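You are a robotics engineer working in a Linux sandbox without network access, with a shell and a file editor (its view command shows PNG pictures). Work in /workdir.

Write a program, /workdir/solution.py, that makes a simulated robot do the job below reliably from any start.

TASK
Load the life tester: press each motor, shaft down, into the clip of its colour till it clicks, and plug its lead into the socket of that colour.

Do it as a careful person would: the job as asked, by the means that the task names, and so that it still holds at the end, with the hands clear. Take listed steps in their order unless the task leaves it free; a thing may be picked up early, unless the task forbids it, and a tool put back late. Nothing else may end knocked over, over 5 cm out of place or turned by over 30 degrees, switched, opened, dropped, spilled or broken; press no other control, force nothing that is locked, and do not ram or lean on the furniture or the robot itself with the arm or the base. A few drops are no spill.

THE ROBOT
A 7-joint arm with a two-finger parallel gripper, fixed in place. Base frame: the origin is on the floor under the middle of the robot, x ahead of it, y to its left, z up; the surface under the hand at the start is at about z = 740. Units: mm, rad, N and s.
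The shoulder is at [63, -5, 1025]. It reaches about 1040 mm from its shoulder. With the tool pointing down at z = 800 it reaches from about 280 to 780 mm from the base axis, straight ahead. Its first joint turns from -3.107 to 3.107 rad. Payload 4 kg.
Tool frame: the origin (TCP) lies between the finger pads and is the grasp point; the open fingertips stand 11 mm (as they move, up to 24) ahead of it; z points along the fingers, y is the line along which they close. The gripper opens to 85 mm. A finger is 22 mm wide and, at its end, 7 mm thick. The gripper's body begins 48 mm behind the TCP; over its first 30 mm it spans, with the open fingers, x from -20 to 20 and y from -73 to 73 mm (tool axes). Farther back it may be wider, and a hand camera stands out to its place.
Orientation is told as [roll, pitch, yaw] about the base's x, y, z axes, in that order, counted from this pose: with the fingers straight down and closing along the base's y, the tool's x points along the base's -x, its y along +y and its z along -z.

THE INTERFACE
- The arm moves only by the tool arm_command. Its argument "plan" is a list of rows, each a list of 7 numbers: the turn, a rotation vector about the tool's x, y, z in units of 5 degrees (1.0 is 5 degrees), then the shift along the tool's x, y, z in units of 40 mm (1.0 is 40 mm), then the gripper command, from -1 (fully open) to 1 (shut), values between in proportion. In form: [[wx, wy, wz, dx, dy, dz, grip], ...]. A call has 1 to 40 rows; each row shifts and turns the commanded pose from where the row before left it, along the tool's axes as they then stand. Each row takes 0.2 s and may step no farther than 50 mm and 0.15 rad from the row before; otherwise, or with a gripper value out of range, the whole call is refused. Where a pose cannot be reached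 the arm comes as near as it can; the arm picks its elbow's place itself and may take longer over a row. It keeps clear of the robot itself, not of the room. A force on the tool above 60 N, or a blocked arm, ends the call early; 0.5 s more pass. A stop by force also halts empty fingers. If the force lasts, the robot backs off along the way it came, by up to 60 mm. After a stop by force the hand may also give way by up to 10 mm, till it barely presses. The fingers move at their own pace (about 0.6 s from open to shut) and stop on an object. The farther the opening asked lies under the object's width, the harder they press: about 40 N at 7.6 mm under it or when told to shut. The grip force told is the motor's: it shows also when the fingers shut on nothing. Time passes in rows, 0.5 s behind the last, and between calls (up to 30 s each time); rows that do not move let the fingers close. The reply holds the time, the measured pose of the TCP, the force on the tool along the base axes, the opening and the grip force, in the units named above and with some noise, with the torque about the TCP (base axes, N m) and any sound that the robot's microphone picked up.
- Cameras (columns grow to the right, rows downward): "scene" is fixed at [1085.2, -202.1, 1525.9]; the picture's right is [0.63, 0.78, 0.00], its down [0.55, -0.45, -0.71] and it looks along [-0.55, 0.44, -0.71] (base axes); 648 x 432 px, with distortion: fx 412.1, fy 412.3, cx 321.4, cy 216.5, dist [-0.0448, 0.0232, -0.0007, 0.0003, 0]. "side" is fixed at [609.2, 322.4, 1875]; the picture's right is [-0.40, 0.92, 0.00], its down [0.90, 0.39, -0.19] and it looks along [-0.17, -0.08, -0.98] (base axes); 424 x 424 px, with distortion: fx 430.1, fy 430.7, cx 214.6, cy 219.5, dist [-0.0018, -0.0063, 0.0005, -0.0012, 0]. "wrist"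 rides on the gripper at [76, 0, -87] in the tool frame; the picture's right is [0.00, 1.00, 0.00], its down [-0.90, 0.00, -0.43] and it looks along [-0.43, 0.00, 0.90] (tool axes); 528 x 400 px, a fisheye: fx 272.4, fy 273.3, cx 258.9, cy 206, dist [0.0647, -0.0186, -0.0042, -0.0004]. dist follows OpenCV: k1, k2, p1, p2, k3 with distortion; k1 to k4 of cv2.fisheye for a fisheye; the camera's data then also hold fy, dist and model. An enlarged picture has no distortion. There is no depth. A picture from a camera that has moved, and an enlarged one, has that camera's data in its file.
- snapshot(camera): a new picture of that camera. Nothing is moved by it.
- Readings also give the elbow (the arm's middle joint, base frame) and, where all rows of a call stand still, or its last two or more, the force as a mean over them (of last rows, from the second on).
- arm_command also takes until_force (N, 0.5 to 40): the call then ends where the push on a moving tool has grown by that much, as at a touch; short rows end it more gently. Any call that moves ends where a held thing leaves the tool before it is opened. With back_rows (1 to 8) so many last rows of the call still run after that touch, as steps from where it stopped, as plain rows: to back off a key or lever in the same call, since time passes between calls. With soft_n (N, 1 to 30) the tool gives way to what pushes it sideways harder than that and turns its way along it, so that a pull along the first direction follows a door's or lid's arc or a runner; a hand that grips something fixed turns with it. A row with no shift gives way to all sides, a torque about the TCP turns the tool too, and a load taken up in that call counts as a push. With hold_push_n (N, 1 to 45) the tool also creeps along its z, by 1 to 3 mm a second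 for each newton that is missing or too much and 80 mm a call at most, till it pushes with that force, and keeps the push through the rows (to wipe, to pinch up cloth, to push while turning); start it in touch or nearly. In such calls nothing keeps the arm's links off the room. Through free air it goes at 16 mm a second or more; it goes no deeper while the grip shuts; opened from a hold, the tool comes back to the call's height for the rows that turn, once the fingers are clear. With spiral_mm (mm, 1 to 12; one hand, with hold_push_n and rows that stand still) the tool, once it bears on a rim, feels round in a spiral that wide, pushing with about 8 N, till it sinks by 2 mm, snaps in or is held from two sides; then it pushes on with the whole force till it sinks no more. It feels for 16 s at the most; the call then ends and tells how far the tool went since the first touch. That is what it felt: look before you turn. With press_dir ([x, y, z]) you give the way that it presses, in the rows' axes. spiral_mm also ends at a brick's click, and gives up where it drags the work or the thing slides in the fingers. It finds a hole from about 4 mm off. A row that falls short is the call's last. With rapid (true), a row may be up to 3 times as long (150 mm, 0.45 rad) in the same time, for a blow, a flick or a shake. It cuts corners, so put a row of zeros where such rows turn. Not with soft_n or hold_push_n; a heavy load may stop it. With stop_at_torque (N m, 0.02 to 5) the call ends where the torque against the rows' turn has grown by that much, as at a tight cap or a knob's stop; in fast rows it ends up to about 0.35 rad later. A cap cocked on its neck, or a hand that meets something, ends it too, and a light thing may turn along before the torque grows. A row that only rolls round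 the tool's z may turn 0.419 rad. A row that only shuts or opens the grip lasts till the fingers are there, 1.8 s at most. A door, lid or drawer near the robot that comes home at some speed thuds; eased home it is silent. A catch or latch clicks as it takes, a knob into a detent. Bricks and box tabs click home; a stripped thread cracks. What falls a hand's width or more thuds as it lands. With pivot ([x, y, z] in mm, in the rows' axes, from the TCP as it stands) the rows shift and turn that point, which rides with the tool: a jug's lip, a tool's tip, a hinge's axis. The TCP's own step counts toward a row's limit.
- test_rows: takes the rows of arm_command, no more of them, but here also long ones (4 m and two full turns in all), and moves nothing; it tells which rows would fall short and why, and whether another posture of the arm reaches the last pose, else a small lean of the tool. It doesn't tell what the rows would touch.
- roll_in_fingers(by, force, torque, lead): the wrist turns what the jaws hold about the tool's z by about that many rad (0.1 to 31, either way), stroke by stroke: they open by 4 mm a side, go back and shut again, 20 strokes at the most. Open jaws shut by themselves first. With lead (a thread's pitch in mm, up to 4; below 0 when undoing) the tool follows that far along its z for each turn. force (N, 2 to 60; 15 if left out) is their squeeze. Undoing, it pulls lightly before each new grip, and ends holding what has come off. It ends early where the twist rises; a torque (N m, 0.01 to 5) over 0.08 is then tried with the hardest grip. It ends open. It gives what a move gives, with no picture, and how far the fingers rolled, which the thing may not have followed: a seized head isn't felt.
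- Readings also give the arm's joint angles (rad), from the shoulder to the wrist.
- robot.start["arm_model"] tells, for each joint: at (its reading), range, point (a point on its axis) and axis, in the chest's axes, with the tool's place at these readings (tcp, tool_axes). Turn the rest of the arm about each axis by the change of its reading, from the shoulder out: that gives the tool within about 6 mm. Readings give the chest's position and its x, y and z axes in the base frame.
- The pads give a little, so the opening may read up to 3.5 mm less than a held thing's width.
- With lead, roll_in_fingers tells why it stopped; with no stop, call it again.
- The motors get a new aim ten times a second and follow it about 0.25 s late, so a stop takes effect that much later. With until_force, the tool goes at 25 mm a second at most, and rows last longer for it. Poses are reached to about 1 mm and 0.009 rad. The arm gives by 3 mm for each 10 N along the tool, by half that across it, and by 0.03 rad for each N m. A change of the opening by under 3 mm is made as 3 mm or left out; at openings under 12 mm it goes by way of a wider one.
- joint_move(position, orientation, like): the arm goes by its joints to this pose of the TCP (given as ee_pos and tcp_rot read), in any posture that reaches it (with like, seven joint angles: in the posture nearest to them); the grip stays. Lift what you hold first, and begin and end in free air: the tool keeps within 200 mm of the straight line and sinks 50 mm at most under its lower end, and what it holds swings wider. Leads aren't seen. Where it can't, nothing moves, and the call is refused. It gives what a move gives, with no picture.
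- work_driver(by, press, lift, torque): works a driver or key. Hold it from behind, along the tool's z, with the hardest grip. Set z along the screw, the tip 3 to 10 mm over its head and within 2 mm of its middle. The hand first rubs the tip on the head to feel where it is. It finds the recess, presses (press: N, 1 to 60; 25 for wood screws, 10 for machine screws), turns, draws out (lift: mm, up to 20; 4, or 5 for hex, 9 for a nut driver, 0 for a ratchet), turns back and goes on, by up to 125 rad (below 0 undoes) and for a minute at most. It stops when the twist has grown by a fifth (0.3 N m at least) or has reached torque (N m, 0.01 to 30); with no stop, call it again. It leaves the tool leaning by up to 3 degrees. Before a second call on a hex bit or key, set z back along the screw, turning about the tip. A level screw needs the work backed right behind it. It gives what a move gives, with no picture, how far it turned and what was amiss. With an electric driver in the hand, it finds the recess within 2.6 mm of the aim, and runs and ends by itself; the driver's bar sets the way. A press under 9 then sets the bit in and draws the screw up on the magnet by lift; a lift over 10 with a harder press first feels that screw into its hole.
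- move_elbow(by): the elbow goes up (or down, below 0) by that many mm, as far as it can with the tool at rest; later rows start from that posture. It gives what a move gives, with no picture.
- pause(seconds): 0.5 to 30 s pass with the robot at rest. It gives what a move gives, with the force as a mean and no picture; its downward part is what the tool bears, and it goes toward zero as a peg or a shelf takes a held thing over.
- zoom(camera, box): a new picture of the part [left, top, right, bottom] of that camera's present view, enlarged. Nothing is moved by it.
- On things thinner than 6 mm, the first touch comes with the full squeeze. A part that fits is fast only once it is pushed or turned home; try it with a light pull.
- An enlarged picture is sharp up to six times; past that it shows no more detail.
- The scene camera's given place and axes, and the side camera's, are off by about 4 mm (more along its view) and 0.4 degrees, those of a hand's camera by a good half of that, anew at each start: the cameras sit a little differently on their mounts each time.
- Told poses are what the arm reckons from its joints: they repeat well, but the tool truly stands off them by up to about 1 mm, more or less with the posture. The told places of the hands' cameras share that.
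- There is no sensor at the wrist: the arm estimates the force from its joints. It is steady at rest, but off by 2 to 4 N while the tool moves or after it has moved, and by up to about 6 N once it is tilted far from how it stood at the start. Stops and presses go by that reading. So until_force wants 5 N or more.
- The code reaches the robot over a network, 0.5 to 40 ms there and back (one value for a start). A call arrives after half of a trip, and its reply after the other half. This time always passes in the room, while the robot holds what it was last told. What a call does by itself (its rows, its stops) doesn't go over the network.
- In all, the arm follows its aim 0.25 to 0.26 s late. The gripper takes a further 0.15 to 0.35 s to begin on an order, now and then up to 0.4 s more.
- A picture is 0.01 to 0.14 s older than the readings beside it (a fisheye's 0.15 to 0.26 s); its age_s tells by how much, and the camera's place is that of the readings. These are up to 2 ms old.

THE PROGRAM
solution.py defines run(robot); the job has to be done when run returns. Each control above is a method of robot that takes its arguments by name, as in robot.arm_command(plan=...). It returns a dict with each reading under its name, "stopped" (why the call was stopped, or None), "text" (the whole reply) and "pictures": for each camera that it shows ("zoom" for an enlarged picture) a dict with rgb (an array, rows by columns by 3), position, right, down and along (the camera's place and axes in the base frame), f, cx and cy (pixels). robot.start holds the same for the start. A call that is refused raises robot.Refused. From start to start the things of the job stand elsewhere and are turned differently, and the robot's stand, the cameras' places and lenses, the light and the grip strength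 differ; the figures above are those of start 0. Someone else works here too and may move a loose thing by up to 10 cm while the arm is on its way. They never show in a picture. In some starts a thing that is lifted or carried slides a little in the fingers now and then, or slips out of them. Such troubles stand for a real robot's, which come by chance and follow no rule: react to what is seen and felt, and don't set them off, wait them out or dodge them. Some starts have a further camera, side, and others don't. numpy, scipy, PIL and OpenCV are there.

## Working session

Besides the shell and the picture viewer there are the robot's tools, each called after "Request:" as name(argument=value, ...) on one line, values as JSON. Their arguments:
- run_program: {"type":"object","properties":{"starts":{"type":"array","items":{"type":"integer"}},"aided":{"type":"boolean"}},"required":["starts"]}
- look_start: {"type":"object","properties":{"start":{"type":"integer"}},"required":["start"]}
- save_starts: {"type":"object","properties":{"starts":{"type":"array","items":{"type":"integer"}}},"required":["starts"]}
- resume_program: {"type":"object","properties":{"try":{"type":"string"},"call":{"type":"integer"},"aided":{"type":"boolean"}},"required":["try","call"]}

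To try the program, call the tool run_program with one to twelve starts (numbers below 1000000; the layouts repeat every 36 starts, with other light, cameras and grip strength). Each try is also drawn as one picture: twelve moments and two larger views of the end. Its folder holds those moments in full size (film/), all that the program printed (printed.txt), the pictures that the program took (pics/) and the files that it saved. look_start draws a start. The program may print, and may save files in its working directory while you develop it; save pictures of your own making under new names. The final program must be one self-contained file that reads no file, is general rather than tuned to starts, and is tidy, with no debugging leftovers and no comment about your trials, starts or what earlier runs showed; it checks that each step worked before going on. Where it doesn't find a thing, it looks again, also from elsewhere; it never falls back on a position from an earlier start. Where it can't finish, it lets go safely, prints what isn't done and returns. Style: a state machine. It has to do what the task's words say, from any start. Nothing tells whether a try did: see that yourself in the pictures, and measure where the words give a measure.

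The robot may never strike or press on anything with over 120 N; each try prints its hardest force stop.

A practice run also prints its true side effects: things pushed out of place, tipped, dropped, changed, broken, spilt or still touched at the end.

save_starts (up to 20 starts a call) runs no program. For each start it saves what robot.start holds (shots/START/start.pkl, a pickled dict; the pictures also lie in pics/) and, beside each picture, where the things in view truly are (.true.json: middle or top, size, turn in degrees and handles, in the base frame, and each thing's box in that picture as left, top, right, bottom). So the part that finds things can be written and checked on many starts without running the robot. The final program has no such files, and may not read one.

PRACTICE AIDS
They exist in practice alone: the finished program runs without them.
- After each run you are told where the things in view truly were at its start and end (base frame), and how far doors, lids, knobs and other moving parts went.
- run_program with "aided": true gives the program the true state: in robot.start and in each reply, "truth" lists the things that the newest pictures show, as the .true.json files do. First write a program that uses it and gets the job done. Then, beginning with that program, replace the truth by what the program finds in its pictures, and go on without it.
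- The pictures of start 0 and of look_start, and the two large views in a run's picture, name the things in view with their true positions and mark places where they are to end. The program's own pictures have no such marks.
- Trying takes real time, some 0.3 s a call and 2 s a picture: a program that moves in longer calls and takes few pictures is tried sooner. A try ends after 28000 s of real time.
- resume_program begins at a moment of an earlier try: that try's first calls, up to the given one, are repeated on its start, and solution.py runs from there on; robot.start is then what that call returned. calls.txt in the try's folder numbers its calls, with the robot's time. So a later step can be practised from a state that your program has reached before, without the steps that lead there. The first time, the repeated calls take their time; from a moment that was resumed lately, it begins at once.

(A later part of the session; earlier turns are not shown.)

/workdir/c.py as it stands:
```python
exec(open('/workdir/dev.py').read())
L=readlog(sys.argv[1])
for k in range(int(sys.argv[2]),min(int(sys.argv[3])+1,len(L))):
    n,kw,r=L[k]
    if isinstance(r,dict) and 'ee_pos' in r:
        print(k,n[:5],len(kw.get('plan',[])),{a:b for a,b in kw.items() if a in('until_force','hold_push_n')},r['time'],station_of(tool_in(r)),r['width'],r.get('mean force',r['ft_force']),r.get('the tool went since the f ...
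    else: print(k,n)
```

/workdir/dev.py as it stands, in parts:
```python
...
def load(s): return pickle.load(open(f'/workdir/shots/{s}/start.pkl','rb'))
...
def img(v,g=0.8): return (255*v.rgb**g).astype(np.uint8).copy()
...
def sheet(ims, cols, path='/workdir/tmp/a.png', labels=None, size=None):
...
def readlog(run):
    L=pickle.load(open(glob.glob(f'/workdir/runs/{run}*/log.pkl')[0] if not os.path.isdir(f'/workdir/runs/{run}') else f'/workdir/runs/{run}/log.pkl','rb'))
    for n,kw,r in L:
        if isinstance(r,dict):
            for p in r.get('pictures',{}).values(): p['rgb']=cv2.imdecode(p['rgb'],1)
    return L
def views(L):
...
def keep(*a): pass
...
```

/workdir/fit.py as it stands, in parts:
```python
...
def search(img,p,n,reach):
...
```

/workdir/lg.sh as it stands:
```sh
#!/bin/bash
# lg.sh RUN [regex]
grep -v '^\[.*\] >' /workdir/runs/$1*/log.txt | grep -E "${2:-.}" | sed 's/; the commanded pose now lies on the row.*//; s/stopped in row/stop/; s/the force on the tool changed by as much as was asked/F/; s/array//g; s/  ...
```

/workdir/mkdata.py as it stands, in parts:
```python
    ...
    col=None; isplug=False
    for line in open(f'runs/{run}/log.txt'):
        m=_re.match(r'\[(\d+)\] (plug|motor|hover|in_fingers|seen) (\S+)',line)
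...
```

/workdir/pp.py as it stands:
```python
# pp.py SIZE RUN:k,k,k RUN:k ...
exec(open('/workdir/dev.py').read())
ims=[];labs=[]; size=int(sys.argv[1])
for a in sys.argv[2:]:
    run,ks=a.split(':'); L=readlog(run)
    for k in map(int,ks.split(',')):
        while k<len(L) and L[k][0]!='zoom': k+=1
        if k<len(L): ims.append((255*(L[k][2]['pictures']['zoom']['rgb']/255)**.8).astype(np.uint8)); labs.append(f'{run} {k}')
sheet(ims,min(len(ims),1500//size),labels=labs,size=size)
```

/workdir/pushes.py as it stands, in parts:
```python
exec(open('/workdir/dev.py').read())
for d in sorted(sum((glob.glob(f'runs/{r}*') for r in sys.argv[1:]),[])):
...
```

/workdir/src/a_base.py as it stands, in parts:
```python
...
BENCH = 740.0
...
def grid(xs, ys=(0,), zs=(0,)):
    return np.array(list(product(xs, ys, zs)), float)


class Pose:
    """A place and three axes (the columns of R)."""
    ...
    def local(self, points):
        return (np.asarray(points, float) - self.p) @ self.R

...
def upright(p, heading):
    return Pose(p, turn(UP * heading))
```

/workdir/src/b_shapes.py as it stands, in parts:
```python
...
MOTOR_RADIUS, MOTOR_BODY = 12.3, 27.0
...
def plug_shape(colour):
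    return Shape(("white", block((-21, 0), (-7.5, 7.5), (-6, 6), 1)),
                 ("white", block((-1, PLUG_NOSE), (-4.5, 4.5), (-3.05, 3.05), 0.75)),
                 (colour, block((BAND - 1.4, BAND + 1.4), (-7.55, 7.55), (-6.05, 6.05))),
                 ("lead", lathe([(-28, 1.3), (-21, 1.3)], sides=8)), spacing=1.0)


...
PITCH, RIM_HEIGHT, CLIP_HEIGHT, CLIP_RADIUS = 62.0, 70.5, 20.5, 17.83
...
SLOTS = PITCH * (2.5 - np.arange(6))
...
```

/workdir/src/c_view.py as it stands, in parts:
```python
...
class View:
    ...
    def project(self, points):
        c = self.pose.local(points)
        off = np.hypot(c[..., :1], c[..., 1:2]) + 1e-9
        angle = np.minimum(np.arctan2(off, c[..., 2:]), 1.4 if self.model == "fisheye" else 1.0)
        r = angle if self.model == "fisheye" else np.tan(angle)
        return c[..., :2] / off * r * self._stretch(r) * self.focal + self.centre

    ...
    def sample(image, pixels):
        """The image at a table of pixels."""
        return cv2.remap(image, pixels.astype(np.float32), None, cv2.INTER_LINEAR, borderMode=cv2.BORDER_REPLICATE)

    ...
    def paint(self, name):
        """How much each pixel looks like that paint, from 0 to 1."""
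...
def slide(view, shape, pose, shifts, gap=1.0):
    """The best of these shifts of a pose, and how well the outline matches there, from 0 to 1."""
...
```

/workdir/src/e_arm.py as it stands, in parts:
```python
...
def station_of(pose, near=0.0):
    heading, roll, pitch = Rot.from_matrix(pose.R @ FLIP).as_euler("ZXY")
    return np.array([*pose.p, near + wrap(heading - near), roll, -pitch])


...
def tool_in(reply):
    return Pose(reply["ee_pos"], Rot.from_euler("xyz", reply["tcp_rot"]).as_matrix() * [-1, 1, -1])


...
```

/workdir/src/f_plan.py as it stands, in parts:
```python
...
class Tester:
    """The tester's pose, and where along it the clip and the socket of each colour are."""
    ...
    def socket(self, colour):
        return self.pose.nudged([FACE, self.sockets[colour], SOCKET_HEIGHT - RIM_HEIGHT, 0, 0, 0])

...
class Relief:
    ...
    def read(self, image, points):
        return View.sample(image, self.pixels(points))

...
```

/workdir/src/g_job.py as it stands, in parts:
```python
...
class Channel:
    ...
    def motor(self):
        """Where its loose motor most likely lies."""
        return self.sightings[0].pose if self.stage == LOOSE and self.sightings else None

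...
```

View /workdir/tmp/a.png

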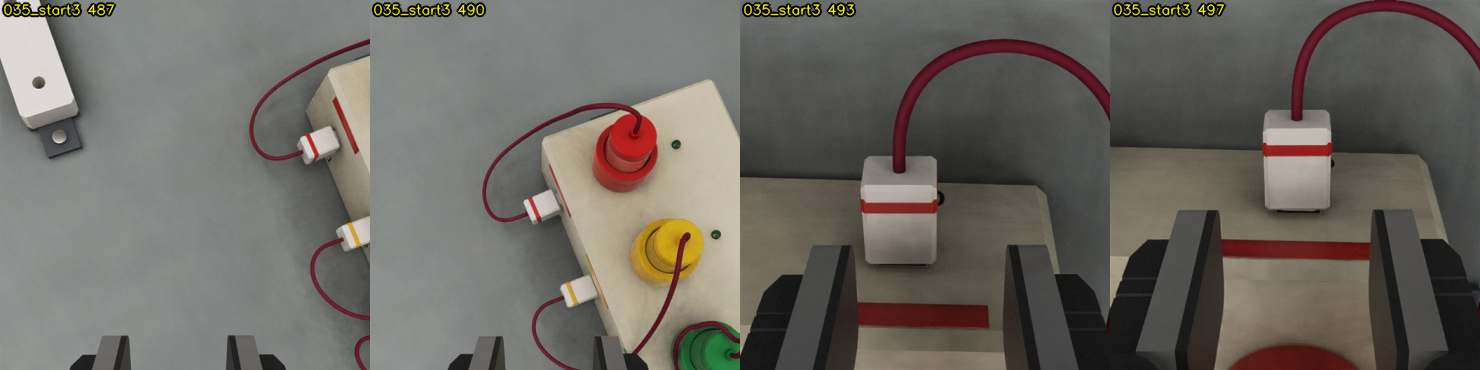

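```bash
cd /workdir && cat src/z_log.py | head -45; cat > t20.py <<'E'
exec(open('/workdir/dev.py').read())
import ast
for run in sys.argv[1:]:
    L=readlog(run); txt=open(f'runs/{run}/log.txt').read().split('\n')
    V={v.k:v for v in views(L)}
    l=[t for t in txt if 'tester [' in t][0]
    nums=[float(x) for x in re.findall(r'-?\d+\.\d*',l.split('tester',1)[1].replace('float64',''))]
    a=np.array(nums).reshape(2,5)
    pose=upright([*a[:,:2].mean(0),BENCH+RIM_HEIGHT],a[:,3].mean())
    order=['red','yellow','green','blue','orange','black']
    slots=dict(zip(order,SLOTS)); T=Tester(pose,slots,slots)
    out=[]
    for t in txt:
        m=re.match(r'\[(\d+)\] (plug|seen) (\w+)',t)
        if m:
            k,col=int(m[1]),m[3]
            sock=T.socket(col)
            plug,match=slide(V[k],plug_shape(col),sock,grid(np.arange(-9,2,0.25),(-2,-1,0,1,2))@sock.R.T,gap=0.5)
            out.append(f'{k}{m[2][0]}{col[:3]}:{match:.2f}/{-sock.local(plug.p)[0]:.1f}')
    print(run,' '.join(out))
    if run=='035_start3':
        for k in (493,497):
            sock=T.socket('red'); plug,match=slide(V[k],plug_shape('red'),sock,grid(np.arange(-9,2,0.25),(-2,-1,0,1,2))@sock.R.T,gap=0.5); print(k,match,sock.local(plug.p))
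E
python t20.py 035_start3 035_start10 035_start8
```

```text
import pickle as _pk, traceback as _tb
_LOG=[]; _TXT=[]
np.set_printoptions(precision=1,suppress=True,linewidth=250,legacy='1.25')
_KEEP=[]; _FORCED=set()
FORCING={}
def keep(*a): _KEEP.append((len(_LOG)-1,*a))
def FORCE(what,ch):
    if ch.colour in FORCING.get(what,()) and (what,ch.colour) not in _FORCED: _FORCED.add((what,ch.colour)); dbg('FORCED',what); return True
def dbg(*a): _TXT.append(f'[{len(_LOG)-1}] '+' '.join(str(x) for x in a))
class _Spy:
    def __init__(s,r): s.r=r; s.start=r.start; s.Refused=r.Refused; _LOG.append(('start',{},_strip(r.start)))
    def __getattr__(s,name):
        def call(**kw):
            try: out=getattr(s.r,name)(**kw)
            except s.r.Refused as e:
                _LOG.append((name,kw,'REFUSED '+str(e))); dbg('REFUSED',name,str(e)[:150]); raise
            _LOG.append((name,kw,_strip(out)))
            ex=[l for l in out.get('text','').split('\n') if l.startswith(('heard','stopped')) or 'out of reach' in l]
            if ex: dbg('  !',' | '.join(ex).replace('; the commanded pose is now the measured one',' (=)')[:200])
            return out
        return call
def _strip(r):
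    r=dict(r)
    if 'pictures' in r: r['pictures']={k:dict(p,rgb=cv2.imencode('.png',np.asarray(p['rgb'],np.uint8))[1]) for k,p in r['pictures'].items()}
    return r
_run=run
def run(robot):
    s=_Spy(robot)
    try: _run(s)
    except Exception: dbg(_tb.format_exc()); print('CRASH',_tb.format_exc()[-300:])
    finally:
        _pk.dump(_LOG,open('log.pkl','wb')); _pk.dump(_KEEP,open('keep.pkl','wb')); open('log.txt','w').write('\n'.join(_TXT)+'\n')
        print('calls',len(_LOG),'setbacks',[t.split('SETBACK ')[1] for t in _TXT if 'SETBACK' in t][:12])
def TRUTH(name):
    for n,kw,r in _LOG[::-1]:
        if isinstance(r,dict) and r.get('truth'):
            return [(t['centre'],t.get('yaw')) for t in r['truth'] if t['name'].startswith(name)]
035_start3 69pbla:0.17/5.5 149pora:0.16/6.3 211pblu:0.11/6.3 291pgre:0.12/6.8 356pyel:0.13/6.3 440pred:0.12/-0.2 463sbla:0.64/1.0 466sora:0.73/1.0 469sblu:0.73/0.5 472sgre:0.75/1.0 475syel:0.75/1.0 478sred:0.74/2.2 481sred:0.83/2.8 484sred:0.74/2.2 487pred:0.71/2.5 490pred:0.65/1.7 531pred:0.80/2.0 534pred:0.72/1.2 716sbla:0.61/1.0 719sora:0.72/0.7 722sblu:0.78/0.5 725sgre:0.74/1.2 728syel:0.74/1.2
493 0.5704323649406433 [-2.75 -2.    0.  ]
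497 0.641355037689209 [-2. -1.  0.]
035_start10 91pbla:0.21/4.8 159pora:0.13/-0.3 201pora:0.64/2.5 204pora:0.63/2.0 219pora:0.67/1.7 222pora:0.67/1.5 293pblu:0.10/0.5 360pgre:0.12/5.0 448pyel:0.14/6.3 456pyel:0.13/0.3 466pyel:0.17/-1.0 481pyel:0.14/-0.8 552pred:0.22/4.8 596pora:0.68/3.0 599pora:0.00/-0.0 602pora:0.00/-0.0 605pora:0.24/0.5 608pora:0.00/-0.0 611pora:0.00/-0.0 614pora:0.00/-0.0 617pora:0.72/3.0 620pora:0.66/2.5 639pora:0.68/3.5 642pora:0.69/2.3 674pora:0.71/4.3 677pora:0.76/3.7 692pora:0.66/6.5 695pora:0.72/6.0 710pora:0.71/5.0 713pora:0.77/5.0 879sbla:0.66/-0.0 882sora:0.69/0.3 885sblu:0.74/0.3 888sgre:0.70/0.5 891syel:0.79/0.8 894sred:0.73/0.2
035_start8 100pbla:0.17/6.0 184pora:0.26/7.2 264pblu:0.13/1.2 335pgre:0.31/6.2 346pgre:0.17/3.0 365pgre:0.09/0.2 446pyel:0.17/1.2 526pred:0.12/4.8 623sbla:0.67/1.5 626sora:0.73/1.3 629sblu:0.74/1.3 632sgre:0.72/1.0 662pgre:0.00/-0.0 665pgre:0.00/-0.0 668pgre:0.00/-0.0 671pgre:0.68/1.0 756pgre:0.11/9.0 905sbla:0.65/1.5 908sora:0.73/1.5 911sblu:0.74/2.2 914sgre:0.72/1.3 917syel:0.71/1.0 920sred:0.78/0.2
```

```bash
cd /workdir && awk -F'[][]' '$2>=159 && $2<=225' runs/035_start10/log.txt | sed 's/array//g; s/  */ /g; s/; the commanded pose now lies.*//' | cut -c1-130 | head -60; python pp.py 370 035_start10:162,169,175,201,207,674,692,710
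```

```text
[159] plug orange (([-160.4, 5.1, -64.7]), -1.23, -0.01) 0.9
[159] > plan_plug
[159] plan orange 7 0.6 [27. -5. 3.2 3.1 0. 0. ] turn -1.9 lean 0.0
[162] hover [-0.1 0.5 0.9] 746.7 pitch 0.0 roll -0.0 0.89
[164] down [ 0.1 0.2 -0.7] [-0.9 -0.4 -0.3]
[165] width 14.7
[165] > carry_plug
[168] > insert_plug
[169] in_fingers [15.8 7.8] [15.9 7.9] [ 0.2 0.2 -0.6] 0.01
[169] reach -4.7
[169] insert socket [ 0.9 0.1 -0.2] 0.99 lead False
[169] can [5.9] [11.4]
[172] ! stopped in row 4: the force on the tool changed by as much as was asked
[172] entered [-0.3 -0.5 0.4] [-0.8 0.2 2.2]
[173] ! stopped in row 3: it sank and bears again, or is held from two sides (=)
[173] entered [ 2.5 -0.2 0.2] [-6.2 -4.7 1.4]
[174] ! stopped in row 14: the force on the tool changed by as much as was asked
[174] push [663.6 247.3 790.3] [-3.3 -1.7 2.8] False
[187] ! out of reach, approached as far as the arm can: row 1 (row 1: joint 4 at its end (1 is at the shoulder); short by 5.0 mm a
[187] push [665.5 249.1 790.8] [-24.1 -25.6 5.9] False
[191] eased [666. 250.2 788.2] [-3.2 -2.2 3.1] False
[192] ! heard: snap
[193] in_fingers [2.4 1.5] [12.6 6.4] [-8.6 -0. 10.9] 1.0
[193] reach 22.9
[193] > dropped
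[194] ! stopped in row 2: the force on the tool changed by as much as was asked
[195] ! stopped in row 2: the force on the tool changed by as much as was asked
[197] SETBACK orange dropped 26.8
[197] > choose
[197] > find_plug
[201] plug orange (([-41.3, -0.3, -45. ]), -3.07, -0.02) 0.84
[204] plug orange (([-41.4, 0.6, -48.6]), -3.07, -0.07) 0.8
[204] > plan_plug
[204] plan orange 7 1.3 [27. -5. 3.2 3.1 0. -0.2] turn -0.1 lean 0.0
[207] hover [ 1.2 -1.2 5.5] 767.5 pitch -0.08 roll -0.01 0.67
[209] down [ 0.2 -0.3 -0.4] [ 0.1 -0.1 0.3]
[210] width 14.7
[210] > carry_plug
[211] ! stopped in row 2: the force on the tool changed by as much as was asked
[211] > dropped
[212] ! stopped in row 1: the force on the tool changed by as much as was asked
[213] ! stopped in row 2: the force on the tool changed by as much as was asked
[215] SETBACK orange dropped 26.8
[215] > choose
[215] > find_plug
[219] plug orange (([-41.1, -0.1, -43.9]), -3.07, 0.02) 0.79
[222] plug orange (([-39.8, -7.1, -60.7]), -3.07, 0.94) 0.72
[222] > plan_plug
[222] plan orange 7 1.7 [27. -5. 3.2 3.1 0. -0.2] turn -0.1 lean 0.0
[225] hover [17. 11.2 -2. ] 758.3 pitch -0.62 roll -0.45 0.69
[225] > plan_plug
[225] SETBACK orange no way to take the plug 26.8
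[225] > choose
[225] > find_motor
```

View /workdir/tmp/a.png

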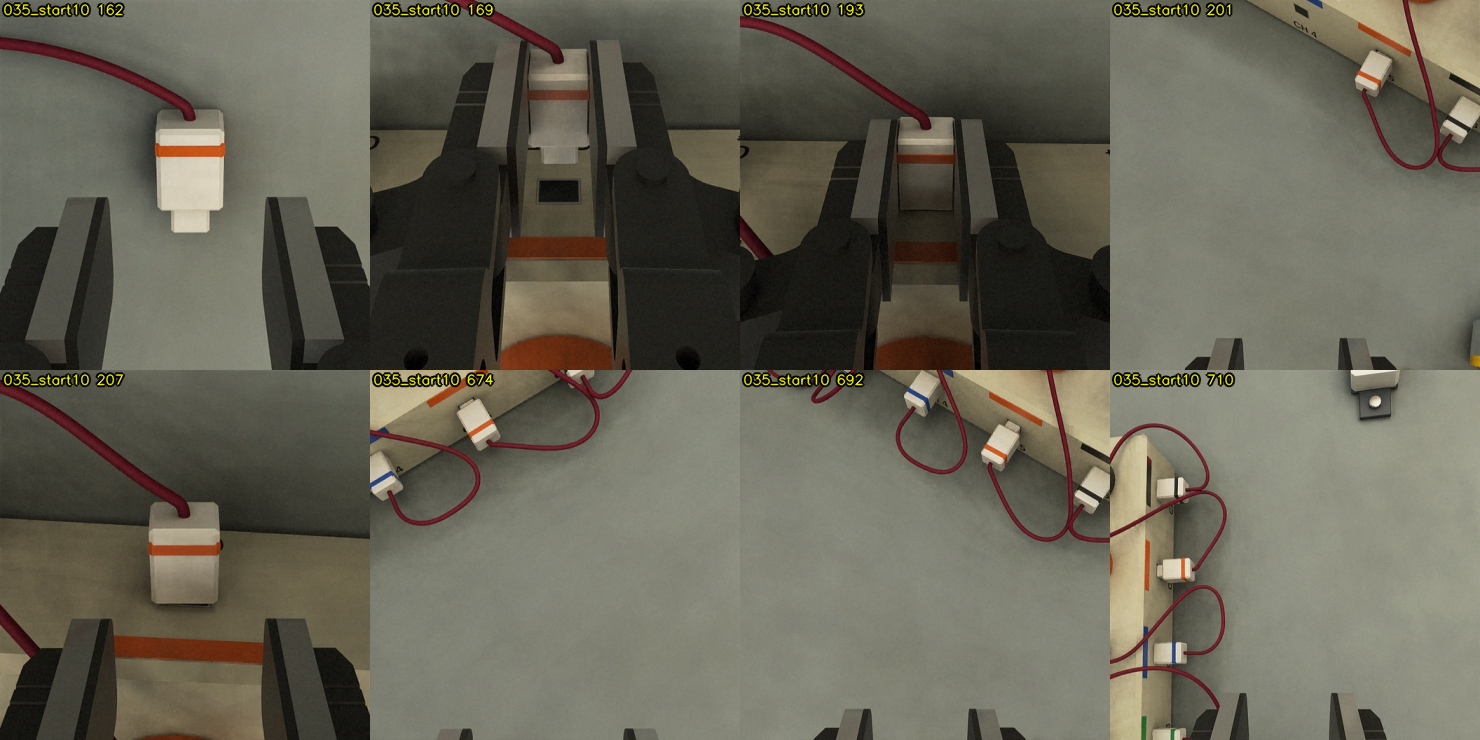

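```bash
cd /workdir && python c.py 035_start10 172 196 | cut -c1-150; python - <<'E'
exec(open('dev.py').read())
L=readlog('035_start10')
for k in (173,180,186,187): print(L[k][2].get('joint angles'), L[k][2]['moment'])
print([ (t['name'],t['centre']) for t in L[207][2]['truth'] if 'orange' in t['name']])
print([ (t['name'],t['centre']) for t in L[882][2]['truth'] if 'orange' in t['name']])
E
```

```text
172 arm_c 10 {'until_force': 8} 361.3 [657.6  241.8  787.9   -2.35  -0.    -0.01] 15.2 [-0.8, 0.2, 2.2]   stopped in row 4: the force on the tool chan
173 arm_c 3 {'hold_push_n': 10} 375.4 [661.   245.3  789.9   -2.37  -0.03   0.09] 14.7 [-6.19, -4.71, 1.39] [2.3, 2.4, 2.0]  stopped in row 3: it sank
174 arm_c 14 {'until_force': 34} 379.0 [663.6  247.3  790.3   -2.37  -0.04   0.16] 15.2 [-3.3, -1.7, 2.8]   stopped in row 14: the force on the tool c
175 arm_c 2 {} 379.9 [663.6  247.4  790.3   -2.38  -0.04   0.16] 15.2 [-6.7, -4.7, 3.9]   
176 arm_c 2 {} 380.8 [663.8  247.5  790.4   -2.37  -0.04   0.17] 15.2 [-12.9, -7.8, 6.0]   
177 arm_c 2 {} 381.7 [664.   247.6  790.5   -2.37  -0.04   0.18] 15.2 [-18.4, -11.7, 7.6]   
178 arm_c 2 {} 382.6 [664.2  247.8  790.6   -2.38  -0.04   0.19] 15.2 [-23.3, -14.8, 9.6]   
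179 arm_c 2 {} 383.5 [664.4  247.9  790.6   -2.38  -0.05   0.2 ] 15.2 [-25.7, -17.0, 10.4]   
180 arm_c 2 {} 384.4 [664.6  248.1  790.6   -2.38  -0.05   0.2 ] 15.2 [-25.5, -17.4, 10.4]   
181 arm_c 2 {} 385.4 [664.8  248.5  790.4   -2.38  -0.05   0.21] 15.2 [-24.9, -19.6, 9.6]   
182 arm_c 2 {} 386.3 [665.   248.7  790.4   -2.39  -0.05   0.22] 15.2 [-24.7, -21.6, 9.4]   
183 arm_c 2 {} 387.2 [665.1  248.9  790.5   -2.39  -0.05   0.23] 15.2 [-24.6, -21.9, 8.9]   
184 arm_c 2 {} 388.1 [665.4  248.8  790.8   -2.39  -0.05   0.24] 15.2 [-24.2, -23.9, 7.8]   
185 arm_c 2 {} 389.0 [665.5  249.   790.8   -2.39  -0.05   0.25] 15.2 [-24.4, -23.7, 6.4]   
186 arm_c 2 {} 390.1 [665.5  249.1  790.8   -2.39  -0.05   0.25] 15.2 [-23.9, -25.5, 6.1]   
187 arm_c 2 {} 390.9 [665.5  249.1  790.8   -2.39  -0.05   0.25] 15.2 [-24.1, -25.6, 5.9]   
188 arm_c 2 {} 391.8 [666.3  250.5  789.    -2.39  -0.05   0.21] 15.2 [-27.4, -20.1, 6.8]   
189 arm_c 2 {} 392.7 [666.4  250.5  788.5   -2.38  -0.05   0.17] 15.2 [-23.5, -13.6, 9.3]   
190 arm_c 2 {} 393.6 [666.1  250.2  788.3   -2.38  -0.04   0.16] 15.2 [-9.8, -4.9, 5.5]   
191 arm_c 2 {} 394.6 [666.   250.2  788.2   -2.38  -0.04   0.15] 15.2 [-3.2, -2.2, 3.1]   
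192 arm_c 5 {} 396.1 [664.2  249.2  785.8   -2.35   0.01  -0.07] 14.7 [-21.4, -15.48, 9.8]  ['heard: snap'] 
193 zoom
194 arm_c 18 {'until_force': 15} 397.9 [663.5  248.8  786.    -2.34   0.02  -0.1 ] 15.2 [1.1, -0.5, -1.5]   stopped in row 2: the force on the tool ch
195 arm_c 16 {'until_force': 8} 399.0 [663.7  247.7  786.1   -2.27   0.02  -0.1 ] 15.2 [-2.9, -0.2, -0.2]   stopped in row 2: the force on the tool ch
196 arm_c 1 {} 399.9 [663.7  247.7  786.1   -2.27   0.02  -0.1 ] 26.8 [-2.25, 0.36, -0.04]   
[0.555, 1.159, 0.517, 0.789, -0.461, 1.372, -2.553] [0.08, -0.05, -0.24]
[0.489, 1.318, 0.518, 0.405, -0.454, 1.674, -2.667] [-0.49, 0.18, -0.02]
[0.421, 1.454, 0.552, 0.054, -0.508, 1.892, -2.768] [-0.61, 0.06, 0.01]
[0.421, 1.454, 0.552, 0.054, -0.508, 1.892, -2.768] [-0.61, 0.05, 0.01]
[('orange test motor', [702.0, 288.0, 810.0]), ('orange-banded plug', [669.0, 253.0, 766.0])]
[('orange test motor', [702.0, 288.0, 810.0]), ('orange-banded plug', [669.0, 255.0, 767.0])]
```

```bash
cd /workdir && cat pushes.py; cat > t21.py <<'E'
exec(open('/workdir/dev.py').read())
for run in sys.argv[1:]:
    L=readlog(run); txt=open(f'runs/{run}/log.txt').read().split('\n')
    for t in txt:
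        m=re.match(r'\[(\d+)\] insert socket',t)
        if not m: continue
        k=int(m[1]); s=[]; t0=None
        for j in range(k+1,k+40):
            n,kw,r=L[j]
            if n!='arm_command': 
                if n=='zoom' and j<k+5: continue
                break
            st=station_of(tool_in(r)); f=np.array(r.get('mean force',r['ft_force']))
            t0=st[5] if t0 is None else t0
            tag='F' if 'hold_push_n' in kw else 'P' if kw.get('until_force')==34 else None
            snap='snap' in r['text']
            if tag or snap: s.append(f"{tag or 'p'}{j}:{st[5]-t0:+.2f},{np.hypot(*f[:2]):.0f}N"+('*' if snap else ''))
            if snap: break
        print(run[4:],k,'r%.0f'%np.hypot(*st[:2]),'t%.2f'%t0,' '.join(s))
E
python t21.py 035_start{3,4,5,6,7,8,10,11}
```

```text
exec(open('/workdir/dev.py').read())
for d in sorted(sum((glob.glob(f'runs/{r}*') for r in sys.argv[1:]),[])):
    L=pickle.load(open(d+'/log.pkl','rb')); print(d)
    for k,(n,kw,r) in enumerate(L):
        if kw.get('until_force')==34 and isinstance(r,dict) and r['width']<17 and tool_in(r).p[2]<815:
            j=k-1; felt='hold_push_n' in L[j][1]
            t=lambda i: station_of(tool_in(L[i][2]))[5]
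            F=lambda i: np.hypot(*L[i][2].get('mean force',L[i][2]['ft_force'])[:2])
            e=k; best=k
            while True:
                if 'snap' in L[e][2]['text'] or L[e][2]['stopped'] and e>k or e>k+14: break
                e+=1
                if F(e)>F(best): best=e
                if F(e)<F(best)-8 and 'snap' not in L[e][2]['text']: break
            print(f"  {k} tilt {t(j-2 if felt else j-1):.2f}{f' felt {t(j):.2f}' if felt else ''} -> {t(k):.2f} {t(best):.2f} F {F(k):.0f} {F(best):.0f} calls {e-k}", 'SNAP' if 'snap' in L[e][2]['text'] else (L[e][2]['stopped'] or '-')[17:45], np.round(L[k][2]['joint angles'],1)[[1,3,4,5]])
start3 79 r602 t-0.00 P83:+0.04,2N*
start3 159 r578 t-0.00 P163:+0.03,5N*
start3 221 r562 t-0.01 P225:+0.05,4N*
start3 301 r550 t-0.00 P305:+0.04,4N*
start3 368 r540 t-0.00 P372:+0.04,2N*
start3 452 r543 t-0.00 F456:+0.00,9N P457:+0.05,4N*
start4 103 r651 t-0.00 P107:+0.04,1N*
start4 184 r619 t-0.01 P188:+0.04,2N*
start4 247 r594 t-0.01 P251:+0.05,1N*
start4 329 r573 t-0.01 F333:+0.08,9N P334:+0.13,2N*
start4 392 r559 t-0.01 F396:+0.13,9N P397:+0.17,2N*
start4 455 r549 t-0.00 P459:+0.05,1N*
start5 85 r603 t-0.00 P89:+0.05,4N*
start5 165 r598 t-0.00 P169:+0.04,3N*
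start5 250 r595 t0.00 P254:+0.02,5N*
start5 330 r601 t-0.00 P334:+0.04,4N*
start5 393 r612 t0.01 P397:+0.03,3N*
start5 461 r627 t0.01 P465:+0.05,4N*
start6 120 r704 t-0.16 P124:+0.04,4N*
start6 182 r639 t0.00 P186:+0.03,4N*
start6 262 r610 t-0.00 P266:+0.04,4N*
start6 324 r587 t0.01 P328:+0.04,4N*
start6 390 r674 t-0.00 P394:+0.03,33N*
start6 472 r566 t-0.00 P476:+0.06,2N*
start7 80 r652 t-0.00 P84:+0.04,2N*
start7 294 r593 t0.01 P298:+0.04,4N*
start7 374 r572 t-0.01 P378:+0.05,3N*
start7 436 r554 t-0.20 P440:+0.04,1N*
start7 500 r543 t-0.01 P504:+0.04,1N*
start7 580 r620 t0.00 P584:+0.03,4N*
start8 110 r710 t-0.00 P114:+0.04,6N*
start8 194 r673 t-0.01 P198:+0.04,5N*
start8 274 r639 t0.01 P278:+0.03,4N*
start8 375 r608 t-0.20 F379:+0.06,8N P380:+0.09,4N*
start8 456 r584 t-0.01 P460:+0.05,3N*
start8 536 r565 t-0.00 P540:+0.03,2N*
start8 768 r604 t0.01 P772:+0.04,6N*
start10 103 r736 t-0.00 P107:+0.05,6N*
start10 169 r709 t-0.01 F173:+0.09,8N P174:+0.16,4N p192:-0.07,26N*
start10 303 r685 t0.00 P307:+0.03,4N*
start10 372 r670 t0.00 P376:+0.04,7N*
start10 493 r652 t0.01 P497:+0.05,33N*
start10 562 r649 t0.01 P566:+0.05,4N*
start10 727 r709 t-0.08 P733:+0.05,32N*
start11 97 r597 t-0.00 P101:+0.04,3N*
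start11 426 r628 t-0.39 P430:+0.02,4N*
start11 488 r538 t0.06 P492:+0.03,31N*
start11 596 r516 t-0.22 P600:+0.05,2N*
start11 662 r674 t0.00 P666:+0.04,4N*
start11 724 r565 t0.01 P728:+0.02,4N*
```

```bash
cd /workdir && awk -F'[][]' '$2>=626 && $2<=700' runs/035_start8/log.txt | sed 's/array//g; s/  */ /g; s/; the commanded pose now lies.*//' | cut -c1-130 | head -50; ./lg.sh 035_start8 'truth|in clip' | head -24; python pp.py 370 035_start8:632,636,644,671
```

```text
[626] seen orange 0.78 0.5 0.73
[626] > inspect
[629] seen blue 0.78 0.5 0.74
[629] > inspect
[632] seen green 0.33 0.2 0.72
[632] > turn_motor
[635] in clip [ 0.1 -1.4 0.5] 0.39 twist 0.0 (0, 0, 0.0)
[638] width 0.0 [-1.2 0.1 1.8]
[640] SETBACK green no motor in the clip 36.0
[640] > choose
[640] > find_motor
[640] > search_motor
[644] > find_motor
[647] motor green [ 492. -303.8 752.3] (([ 500.5, -295.4, 752. ]), 0.65)
[647] > plan_motor
[647] lead side 0.53 0
[647] plan green 5 0.4 [38 25 6 0 0 0] turn 0.0 lean 0.81
[650] hover [0.1 1.3 4.1] 756.1 pitch 0.08 roll 0.0 0.67
[652] down [ 0. 0.3 -0.7] [-0.3 -0.1 3.3]
[653] width 24.8
[654] ! stopped in row 7: the force on the tool changed by as much as was asked
[654] > dropped
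[658] SETBACK green dropped 38.4
[658] > choose
[658] > find_plug
[662] plug green None 0
[665] plug green None 0
[668] plug green None 0
[671] plug green (([-39.4, 0.6, -49.1]), -3.13, -0.03) 0.76
[671] > hoist_motor
[671] plan green 5 1.3 [ 27. -10. 3. 3.1 0. -0.4] turn 0.0 lean 0.01
[674] hover [-0.4 -1.6 4.3] 765.7 pitch 0.2 roll 0.0 0.74
[676] down [-0.5 0.1 -0. ] [-1.3 -1.2 1.3]
[677] width 15.2
[678] ! heard: pop
[682] > lay_motor
[686] > moved_aside
[686] > choose
[686] > find_motor
[690] motor green [516.3 -32.6 752.3] None
[696] motor green [ 420.7 -201.5 752.3] (([ 410.5, -195.2, 752.8]), 0.61)
[696] > plan_motor
[696] lead side 0.72 0
[696] plan green 5 0.0 [38 25 6 0 0 0] turn 0.0 lean 2.65
[699] hover [ 0.4 -0.3 -0. ] 752.8 pitch -0.03 roll -0.0 0.54
[77] in clip [0.6 -1.5 -0.1] 0.56 twist -2.09 (0, 0, 0.15)
[96] truth [] True 21.3
[116] truth [] Counter({'click': 1})
[161] in clip [0.7 -1.4 1.3] 0.72 twist -2.09 (0, 0, 0.0)
[180] truth [([600.0, -393.0, 810.0], -2.0)] True 19.5
[200] truth [([553.0, -393.0, 767.0], 90.0)] Counter({'click': 1})
[245] in clip [0.2 -1.9 0. ] 0.65 twist -2.09 (0, 0, 0.0)
[260] truth [([600.0, -331.0, 810.0], 0.0)] True 19.6
[280] truth [([553.0, -331.0, 767.0], -90.0)] Counter({'click': 1})
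[308] in clip [0.2 -1.6 1.4] 0.45 twist -2.09 (0, 0, 0.0)
[331] truth [([600.0, -269.0, 812.0], 12.0)] True 20.0
[382] truth [([553.0, -269.0, 767.0], -90.0)] Counter({'click': 1, 'pop': 1})
[427] in clip [0.8 -1.6 1.6] 0.72 twist -2.09 (0, 0, 0.0)
[442] truth [([600.0, -207.0, 810.0], -39.0)] True 19.5
[462] truth [([553.0, -207.0, 767.0], -90.0)] Counter({'click': 1, 'pop': 1})
[507] in clip [0.7 -1.8 1.2] 0.7 twist -2.09 (0, 0, 0.0)
[522] truth [([600.0, -145.0, 810.0], -42.0)] True 19.4
[542] truth [([553.0, -145.0, 767.0], -90.0)] Counter({'click': 1, 'pop': 1})
[546] in clip [-0.3 -1.3 0.6] 0.54 twist 0.0 (0, 0, 0.15)
[563] truth [] False 20.4
[567] in clip [-0.1 -1.2 0.9] 0.7 twist 0.0 (0, 0, 0.0)
[588] truth [([600.0, -393.0, 810.0], -3.0)] False 19.4
[592] in clip [-0.2 -1.4 0.7] 0.72 twist 0.0 (0, 0, 0.0)
[619] truth [([600.0, -331.0, 810.0], -1.0)] False 19.5
```

View /workdir/tmp/a.png

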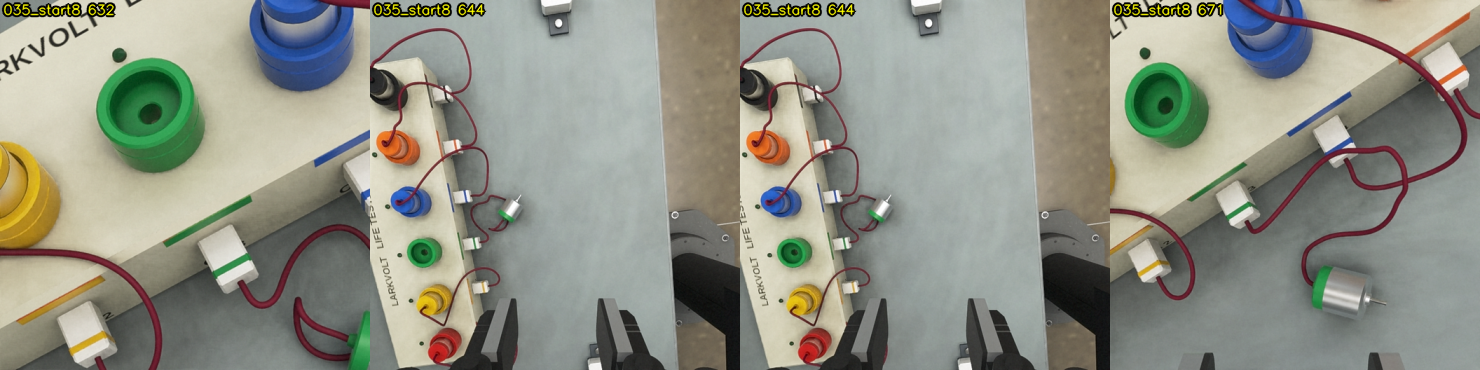

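```bash
cd /workdir && awk -F'[][]' '$2>=283 && $2<=334' runs/035_start8/log.txt | sed 's/array//g; s/  */ /g; s/; the commanded pose now lies.*//' | cut -c1-130 | grep -v '>' | head -30; python pp.py 370 035_start8:283,287,296,308 035_start11:501,504,515,525
```

```text
[284] motor green [477.6 -29.1 752.3] (([489.2, -25.4, 752.4]), 0.65)
[284] lead side -0.24 -1.0
[284] plan green 5 1.1 [38. 16. 8.8 0. 0. 0.6] turn 0.0 lean 0.3
[287] hover [-2.4 -0.7 0.9] 753.3 pitch 0.01 roll -0.0 0.68
[289] down [-0.6 0.5 -0.6] [-0.5 1.5 1. ]
[290] width 24.3
[298] in_fingers [11.9 7.4] [12. 7.4] [ 1.6 -0.2 1. ] -0.01
[298] reach 14.9
[298] stand clip [ 0.9 -1. 1.3] 0.92
[298] can [5.] [9.]
[301] ! stopped in row 7: the force on the tool changed by as much as was asked
[301] sunk [-0.2 0.5 0.2] [-0.7 1.1 4.7]
[302] ! stopped in row 3: it sank and bears again, or is held from two sides (=)
[302] sunk [-0. 1. -6.5] [-0.7 0.2 9.2]
[308] in clip [ 0.2 -1.6 1.4] 0.45 twist -2.09 (0, 0, 0.0)
[311] width 24.8 [0. 0.6 1.7]
[315] width 24.8 [-1.4 -0.2 2.1]
[320] push [ 601.3 -272.8 854.8] [-7.3 -0.9 30.3] False
[324] ! heard: snap
[324] push [ 601.5 -273.8 854.5] [-13.2 2.3 48.8] True
[328] eased [ 600.9 -271.4 854.5] [ 1. -2.5 4.9] True
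[329] ! heard: pop
[331] truth [([600.0, -269.0, 812.0], 12.0)] True 20.0
```

View /workdir/tmp/a.png

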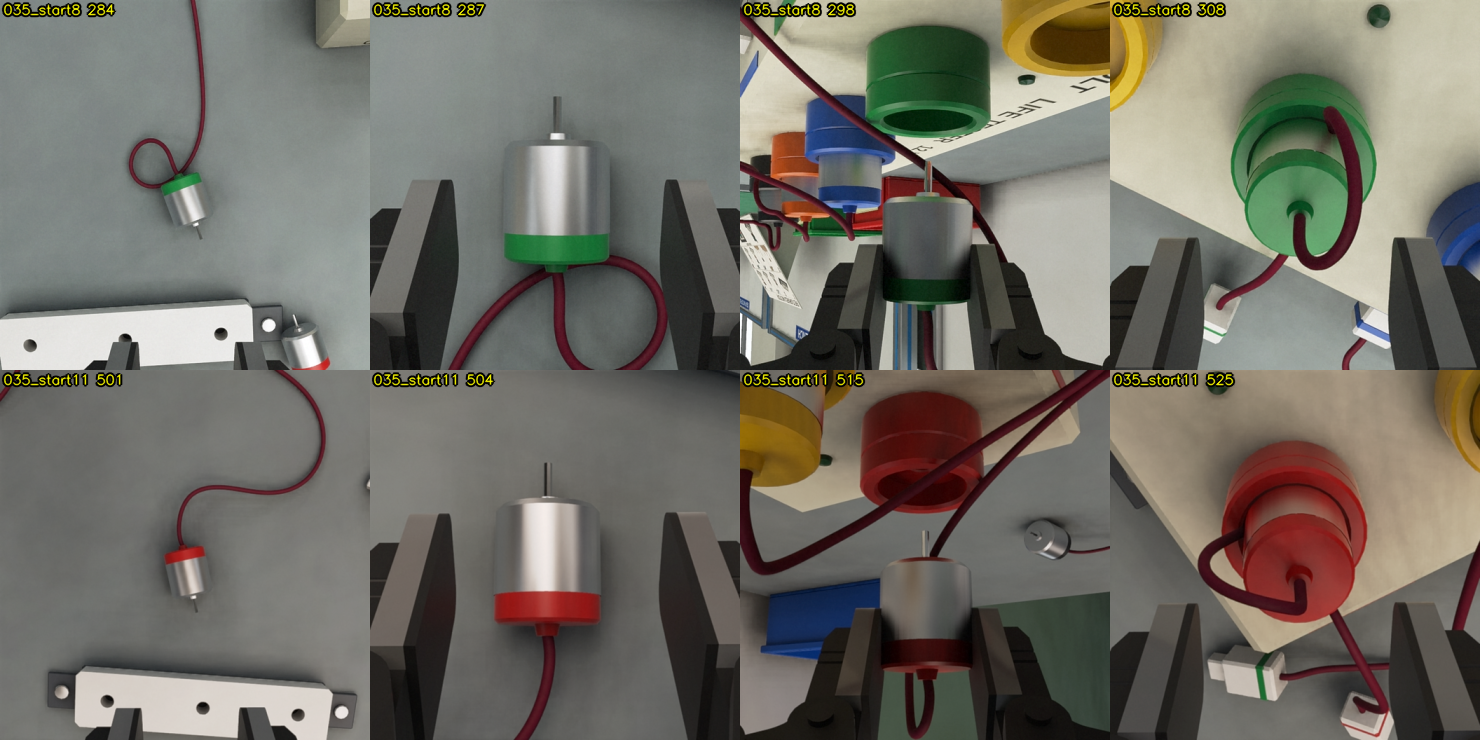

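```bash
cd /workdir && cat src/c_view.py | sed -n 1,125p | grep -n "def \|class " ; grep -n "MOTOR_BODY\|CAP_HOME\|CAP_LOOSE\|PLUG_NOSE" src/b_shapes.py | head; cat > t22.py <<'E'
exec(open('/workdir/dev.py').read())
ims=[];labs=[]
for d in sorted(sum((glob.glob(f'runs/{r}*') for r in sys.argv[1:]),[])):
    run=os.path.basename(d)
    L=readlog(run); txt=open(f'runs/{run}/log.txt').read().split('\n'); K={k[0]:k for k in pickle.load(open(d+'/keep.pkl','rb')) if k[1]=='held'}
    V={v.k:v for v in views(L)}
    out=[]
    for i,t in enumerate(txt):
        m=re.match(r'\[(\d+)\] stand clip',t)
        if not m: continue
        k=int(m[1]); v=V[k]; held=Pose(*K[k][2][1:]); motor=v.tool*held
        # gap region: under the motor's face
        pts=motor(grid(np.arange(MOTOR_BODY+1,MOTOR_BODY+14),np.arange(-9,9.1),[0]))
        n=int((v.sample(v.paint('lead'),v.project(pts[None]))>0.5).sum())
        sunk=[re.findall(r'-?\d+\.\d*',u.split('sunk')[1])[:3] for u in txt[i:i+9] if ' sunk ' in u]
        nxt=next((u for u in txt[i:] if 'in clip' in u),''); tr=next((u for u in txt[i:] if 'truth' in u),'')
        mm=re.search(r'\] (\d\.\d+) twist',nxt)
        out.append(f"{k}:n{n} z{sunk[0][2] if sunk else '-'} m{mm[1] if mm else '-'} {tr.split()[-2][0] if tr else ''}")
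        if n>8: ims.append(img(v)); labs.append(f'{run} {k} n{n}')
    print(run,' | '.join(out))
sheet(ims,6,labels=labs,size=250)
E
python t22.py 028 035
```

```text
4:def tint_of(picture):
12:class View:
15:    def __init__(self, picture, place=None, tool=None, width=OPEN, tint=1.0):
25:    def _stretch(self, r):
29:    def project(self, points):
36:    def rays(self, pixels):
44:    def at_height(self, pixels, z):
48:    def scale(self, point):
53:    def sample(image, pixels):
57:    def shows(self, points):
63:    def mask_of(self, parts):
70:    def hand_mask(self):
75:    def smooth(self):
79:    def lab(self):
83:    def hsv(self):
87:    def grey(self):
94:    def whiteness(self):
98:    def paint(self, name):
114:    def disc(self, size, z=BENCH):
119:    def blobs(self, mask, z, least, most):
62:MOTOR_RADIUS, MOTOR_BODY = 12.3, 27.0
63:PLUG_WIDTH, PLUG_HEIGHT, PLUG_NOSE, BAND = 15.0, 12.0, 8.0, -16.0
69:                 ("metal", lathe([(6, 12.2), (25.7, 12.2), (MOTOR_BODY, 10.9)])),
70:                 ("metal", lathe([(MOTOR_BODY, 1), (38, 1)], sides=8)),
77:                 ("white", block((-1, PLUG_NOSE), (-4.5, 4.5), (-3.05, 3.05), 0.75)),
83:    return pose(block((-margin, MOTOR_BODY + margin), *[(-MOTOR_RADIUS - margin, MOTOR_RADIUS + margin)] * 2))
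87:    return pose(block((-21 - margin, PLUG_NOSE + margin), *[(-PLUG_WIDTH / 2 - margin, PLUG_WIDTH / 2 + margin)] * 2))
94:CAP_HOME, CAP_LOOSE = 18.5, 20.5
028_start0 41:n7 z-1.4 m0.56 [ | 126:n0 z-7.2 m0.69 5 | 227:n0 z-6.5 m0.65 2 | 293:n0 z-7.4 m0.63 1 | 390:n0 z-7.7 m0.65 8 | 489:n0 z-7. m0.73 6
028_start10 59:n0 z-7.9 m0.57 [ | 125:n0 z-7.7 m0.64 5 | 245:n0 z-7.4 m0.71 6 | 346:n33 z-7.4 m0.69 - | 463:n0 z-8. m0.74 - | 529:n0 z-7.7 m0.78 5
028_start2 49:n11 z-1.9 m0.67 8 | 135:n0 z-7.4 m0.76 1 | 200:n0 z-4.4 m0.67 6 | 308:n0 z-7.7 m0.66 5 | 395:n0 z-3. m0.67 - | 515:n0 z-7.7 m0.62 [
028_start3 41:n0 z-7.6 m0.63 [ | 131:n5 z-7.3 m0.72 - | 220:n0 z-7.7 m0.75 2 | 341:n0 z-7.3 m0.72 - | 403:n2 z-7.6 m0.68 1 | 483:n14 z-7.3 m0.71 -
028_start4 61:n0 z-8.3 m0.6 [ | 203:n0 z-7.2 m0.63 8 | 271:n0 z-3.1 m0.66 1 | 385:n0 z-7.4 m0.67 - | 465:n0 z-6.9 m0.63 2 | 537:n0 z-7.5 m0.75 3
028_start5 44:n0 z-7.2 m0.75 1 | 162:n0 z-7.5 m0.71 9 | 244:n0 z-7.5 m0.72 - | 366:n0 z-7.1 m0.68 - | 461:n0 z-6.6 m0.73 - | 540:n0 z-7.3 m0.69 [
035_start10 59:n0 z-8. m0.53 T | 127:n0 z-8.2 m0.62 T | 261:n0 z-7.1 m0.68 T | 327:n0 z-2.4 m0.68 T | 415:n0 z-3.4 m0.76 T | 520:n0 z-7.7 m0.75 T
035_start11 59:n0 z-7.3 m0.74 T | 139:n0 z-2.9 m0.71 T | 350:n0 z-3.1 m0.71 T | 450:n0 z-7.7 m0.74 T | 515:n4 z-1.2 m0.53 F | 620:n0 z-7.2 m0.66 T | 686:n0 z-7.1 m0.7 T
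035_start3 41:n0 z-7.7 m0.59 T | 121:n0 z-7.4 m0.7 T | 183:n0 z-7.5 m0.75 T | 263:n0 z-7.4 m0.67 T | 325:n2 z-7.2 m0.71 T | 412:n0 z-7.5 m0.71 T
035_start4 61:n0 z-7.7 m0.64 T | 146:n0 z-6.8 m0.71 T | 208:n0 z-2.2 m0.68 T | 271:n0 z-7.8 m0.62 T | 354:n0 z-7. m0.66 T | 417:n0 z-7.4 m0.73 T
035_start5 44:n0 z-1.8 m0.73 T | 127:n0 z-7.3 m0.74 T | 209:n0 z-7.8 m0.71 T | 292:n0 z-3.5 m0.69 T | 354:n0 z-7.1 m0.73 T | 417:n0 z-7. m0.68 T
035_start6 76:n19 z-8.5 m0.48 T | 144:n0 z-7.3 m0.67 T | 224:n0 z-8. m0.7 T | 286:n0 z-7.4 m0.66 T | 348:n0 z-7.4 m0.73 T | 417:n0 z-2.8 m0.78 T
035_start7 41:n0 z-2.8 m0.61 T | 254:n6 z-7.6 m0.7 T | 336:n0 z-7.9 m0.74 T | 398:n0 z-7.8 m0.67 T | 460:n0 z-7. m0.72 T | 542:n45 z-7.3 m0.67 T
035_start8 68:n0 z-8.1 m0.56 T | 152:n0 z-7. m0.72 T | 236:n0 z-7.1 m0.65 T | 298:n7 z0.2 m0.45 T | 418:n0 z-8. m0.72 T | 498:n0 z-7.6 m0.7 T | 728:n0 z-8.3 m0.71 T
```

```bash
cd /workdir && awk -F'[][]' '$2>=86 && $2<=250' runs/035_start7/log.txt | sed 's/array//g; s/  */ /g; s/; the commanded pose now lies.*//' | cut -c1-130 | grep -v '>' | grep -v "None 0" | head -40; python pp.py 370 035_start7:14,17,20,23,90,94,183,190; python - <<'E'
exec(open('dev.py').read())
print([(t['name'],t['centre']) for t in readlog('035_start7')[0][2]['truth'] if 'motor' in t['name']])
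E
```

```text
[86] truth [] Counter({'click': 1})
[111] SETBACK orange not found
[114] plug orange (([-22.5, 1.3, -26.5]), 3.14, 0.79) 0.41
[117] plug orange (([-20.1, 19.4, -59.8]), 3.14, 0.83) 0.39
[135] SETBACK orange plug not found 26.9
[159] SETBACK orange not found
[180] SETBACK orange plug not found 26.9
[183] motor blue [ 583.9 -683.8 752.3] (([ 594.2, -678.6, 752.1]), 0.69)
[183] lead side -0.19 -1.0
[195] plug blue (([ 74.8, -379.5, -64.2]), 2.88, -0.01) 0.95
[198] plug blue (([ 72.5, -379.5, -64.4]), 2.88, 0.0) 0.93
[198] plan blue 5 0.8 [27. 0. 3. 0. 0. 0.8] turn 0.0 lean 2.88
[201] hover [-0.4 -0.4 -0.2] 745.9 pitch -0.01 roll -0.01 0.96
[203] down [-0.4 0.3 0.5] [-1.8 0.7 0.9]
[204] width 14.9
[216] motor blue [ 522. -150.1 752.3] None
[222] motor blue [ 437.2 -327.6 752.3] (([ 447.5, -334.8, 752.6]), 0.66)
[222] lead side 0.0 -1.0
[222] plan blue 5 0.0 [38 25 6 0 0 0] turn 0.0 lean -0.57
[225] hover [-0.5 0.2 0.8] 753.5 pitch -0.04 roll -0.0 0.61
[227] down [ 0.3 0.1 -0. ] [-0.7 1.3 0.9]
[228] width 24.7
[236] SETBACK blue moved again 37.9
[240] motor blue [ 404.7 -249.7 752.3] (([ 419.2, -242.1, 752.5]), 0.68)
[240] lead side 0.0 -1.0
[240] plan blue 5 0.0 [38. 16. 8.8 0. 0. 0.7] turn 0.0 lean 1.11
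[243] hover [-0.2 0.7 -1.2] 751.3 pitch -0.01 roll 0.0 0.73
[245] down [-0.5 -0.8 0.2] [-2.2 -0.2 0.4]
[246] width 24.7
[('motor lead', [520.0, 149.0, 743.0]), ('red test motor', [473.0, 133.0, 752.0]), ('motor lead', [543.0, -447.0, 752.0]), ('yellow test motor', [469.0, -435.0, 752.0]), ('motor lead', [514.0, 85.0, 745.0]), ('green test motor', [455.0, 72.0, 752.0]), ('motor lead', [615.0, -642.0, 768.0]), ('blue test motor', [579.0, -689.0, 752.0]), ('motor lead', [377.0, 76.0, 756.0]), ('orange test motor', [354.0, 156.0, 754.0]), ('motor lead', [444.0, -554.0, 755.0])]
```

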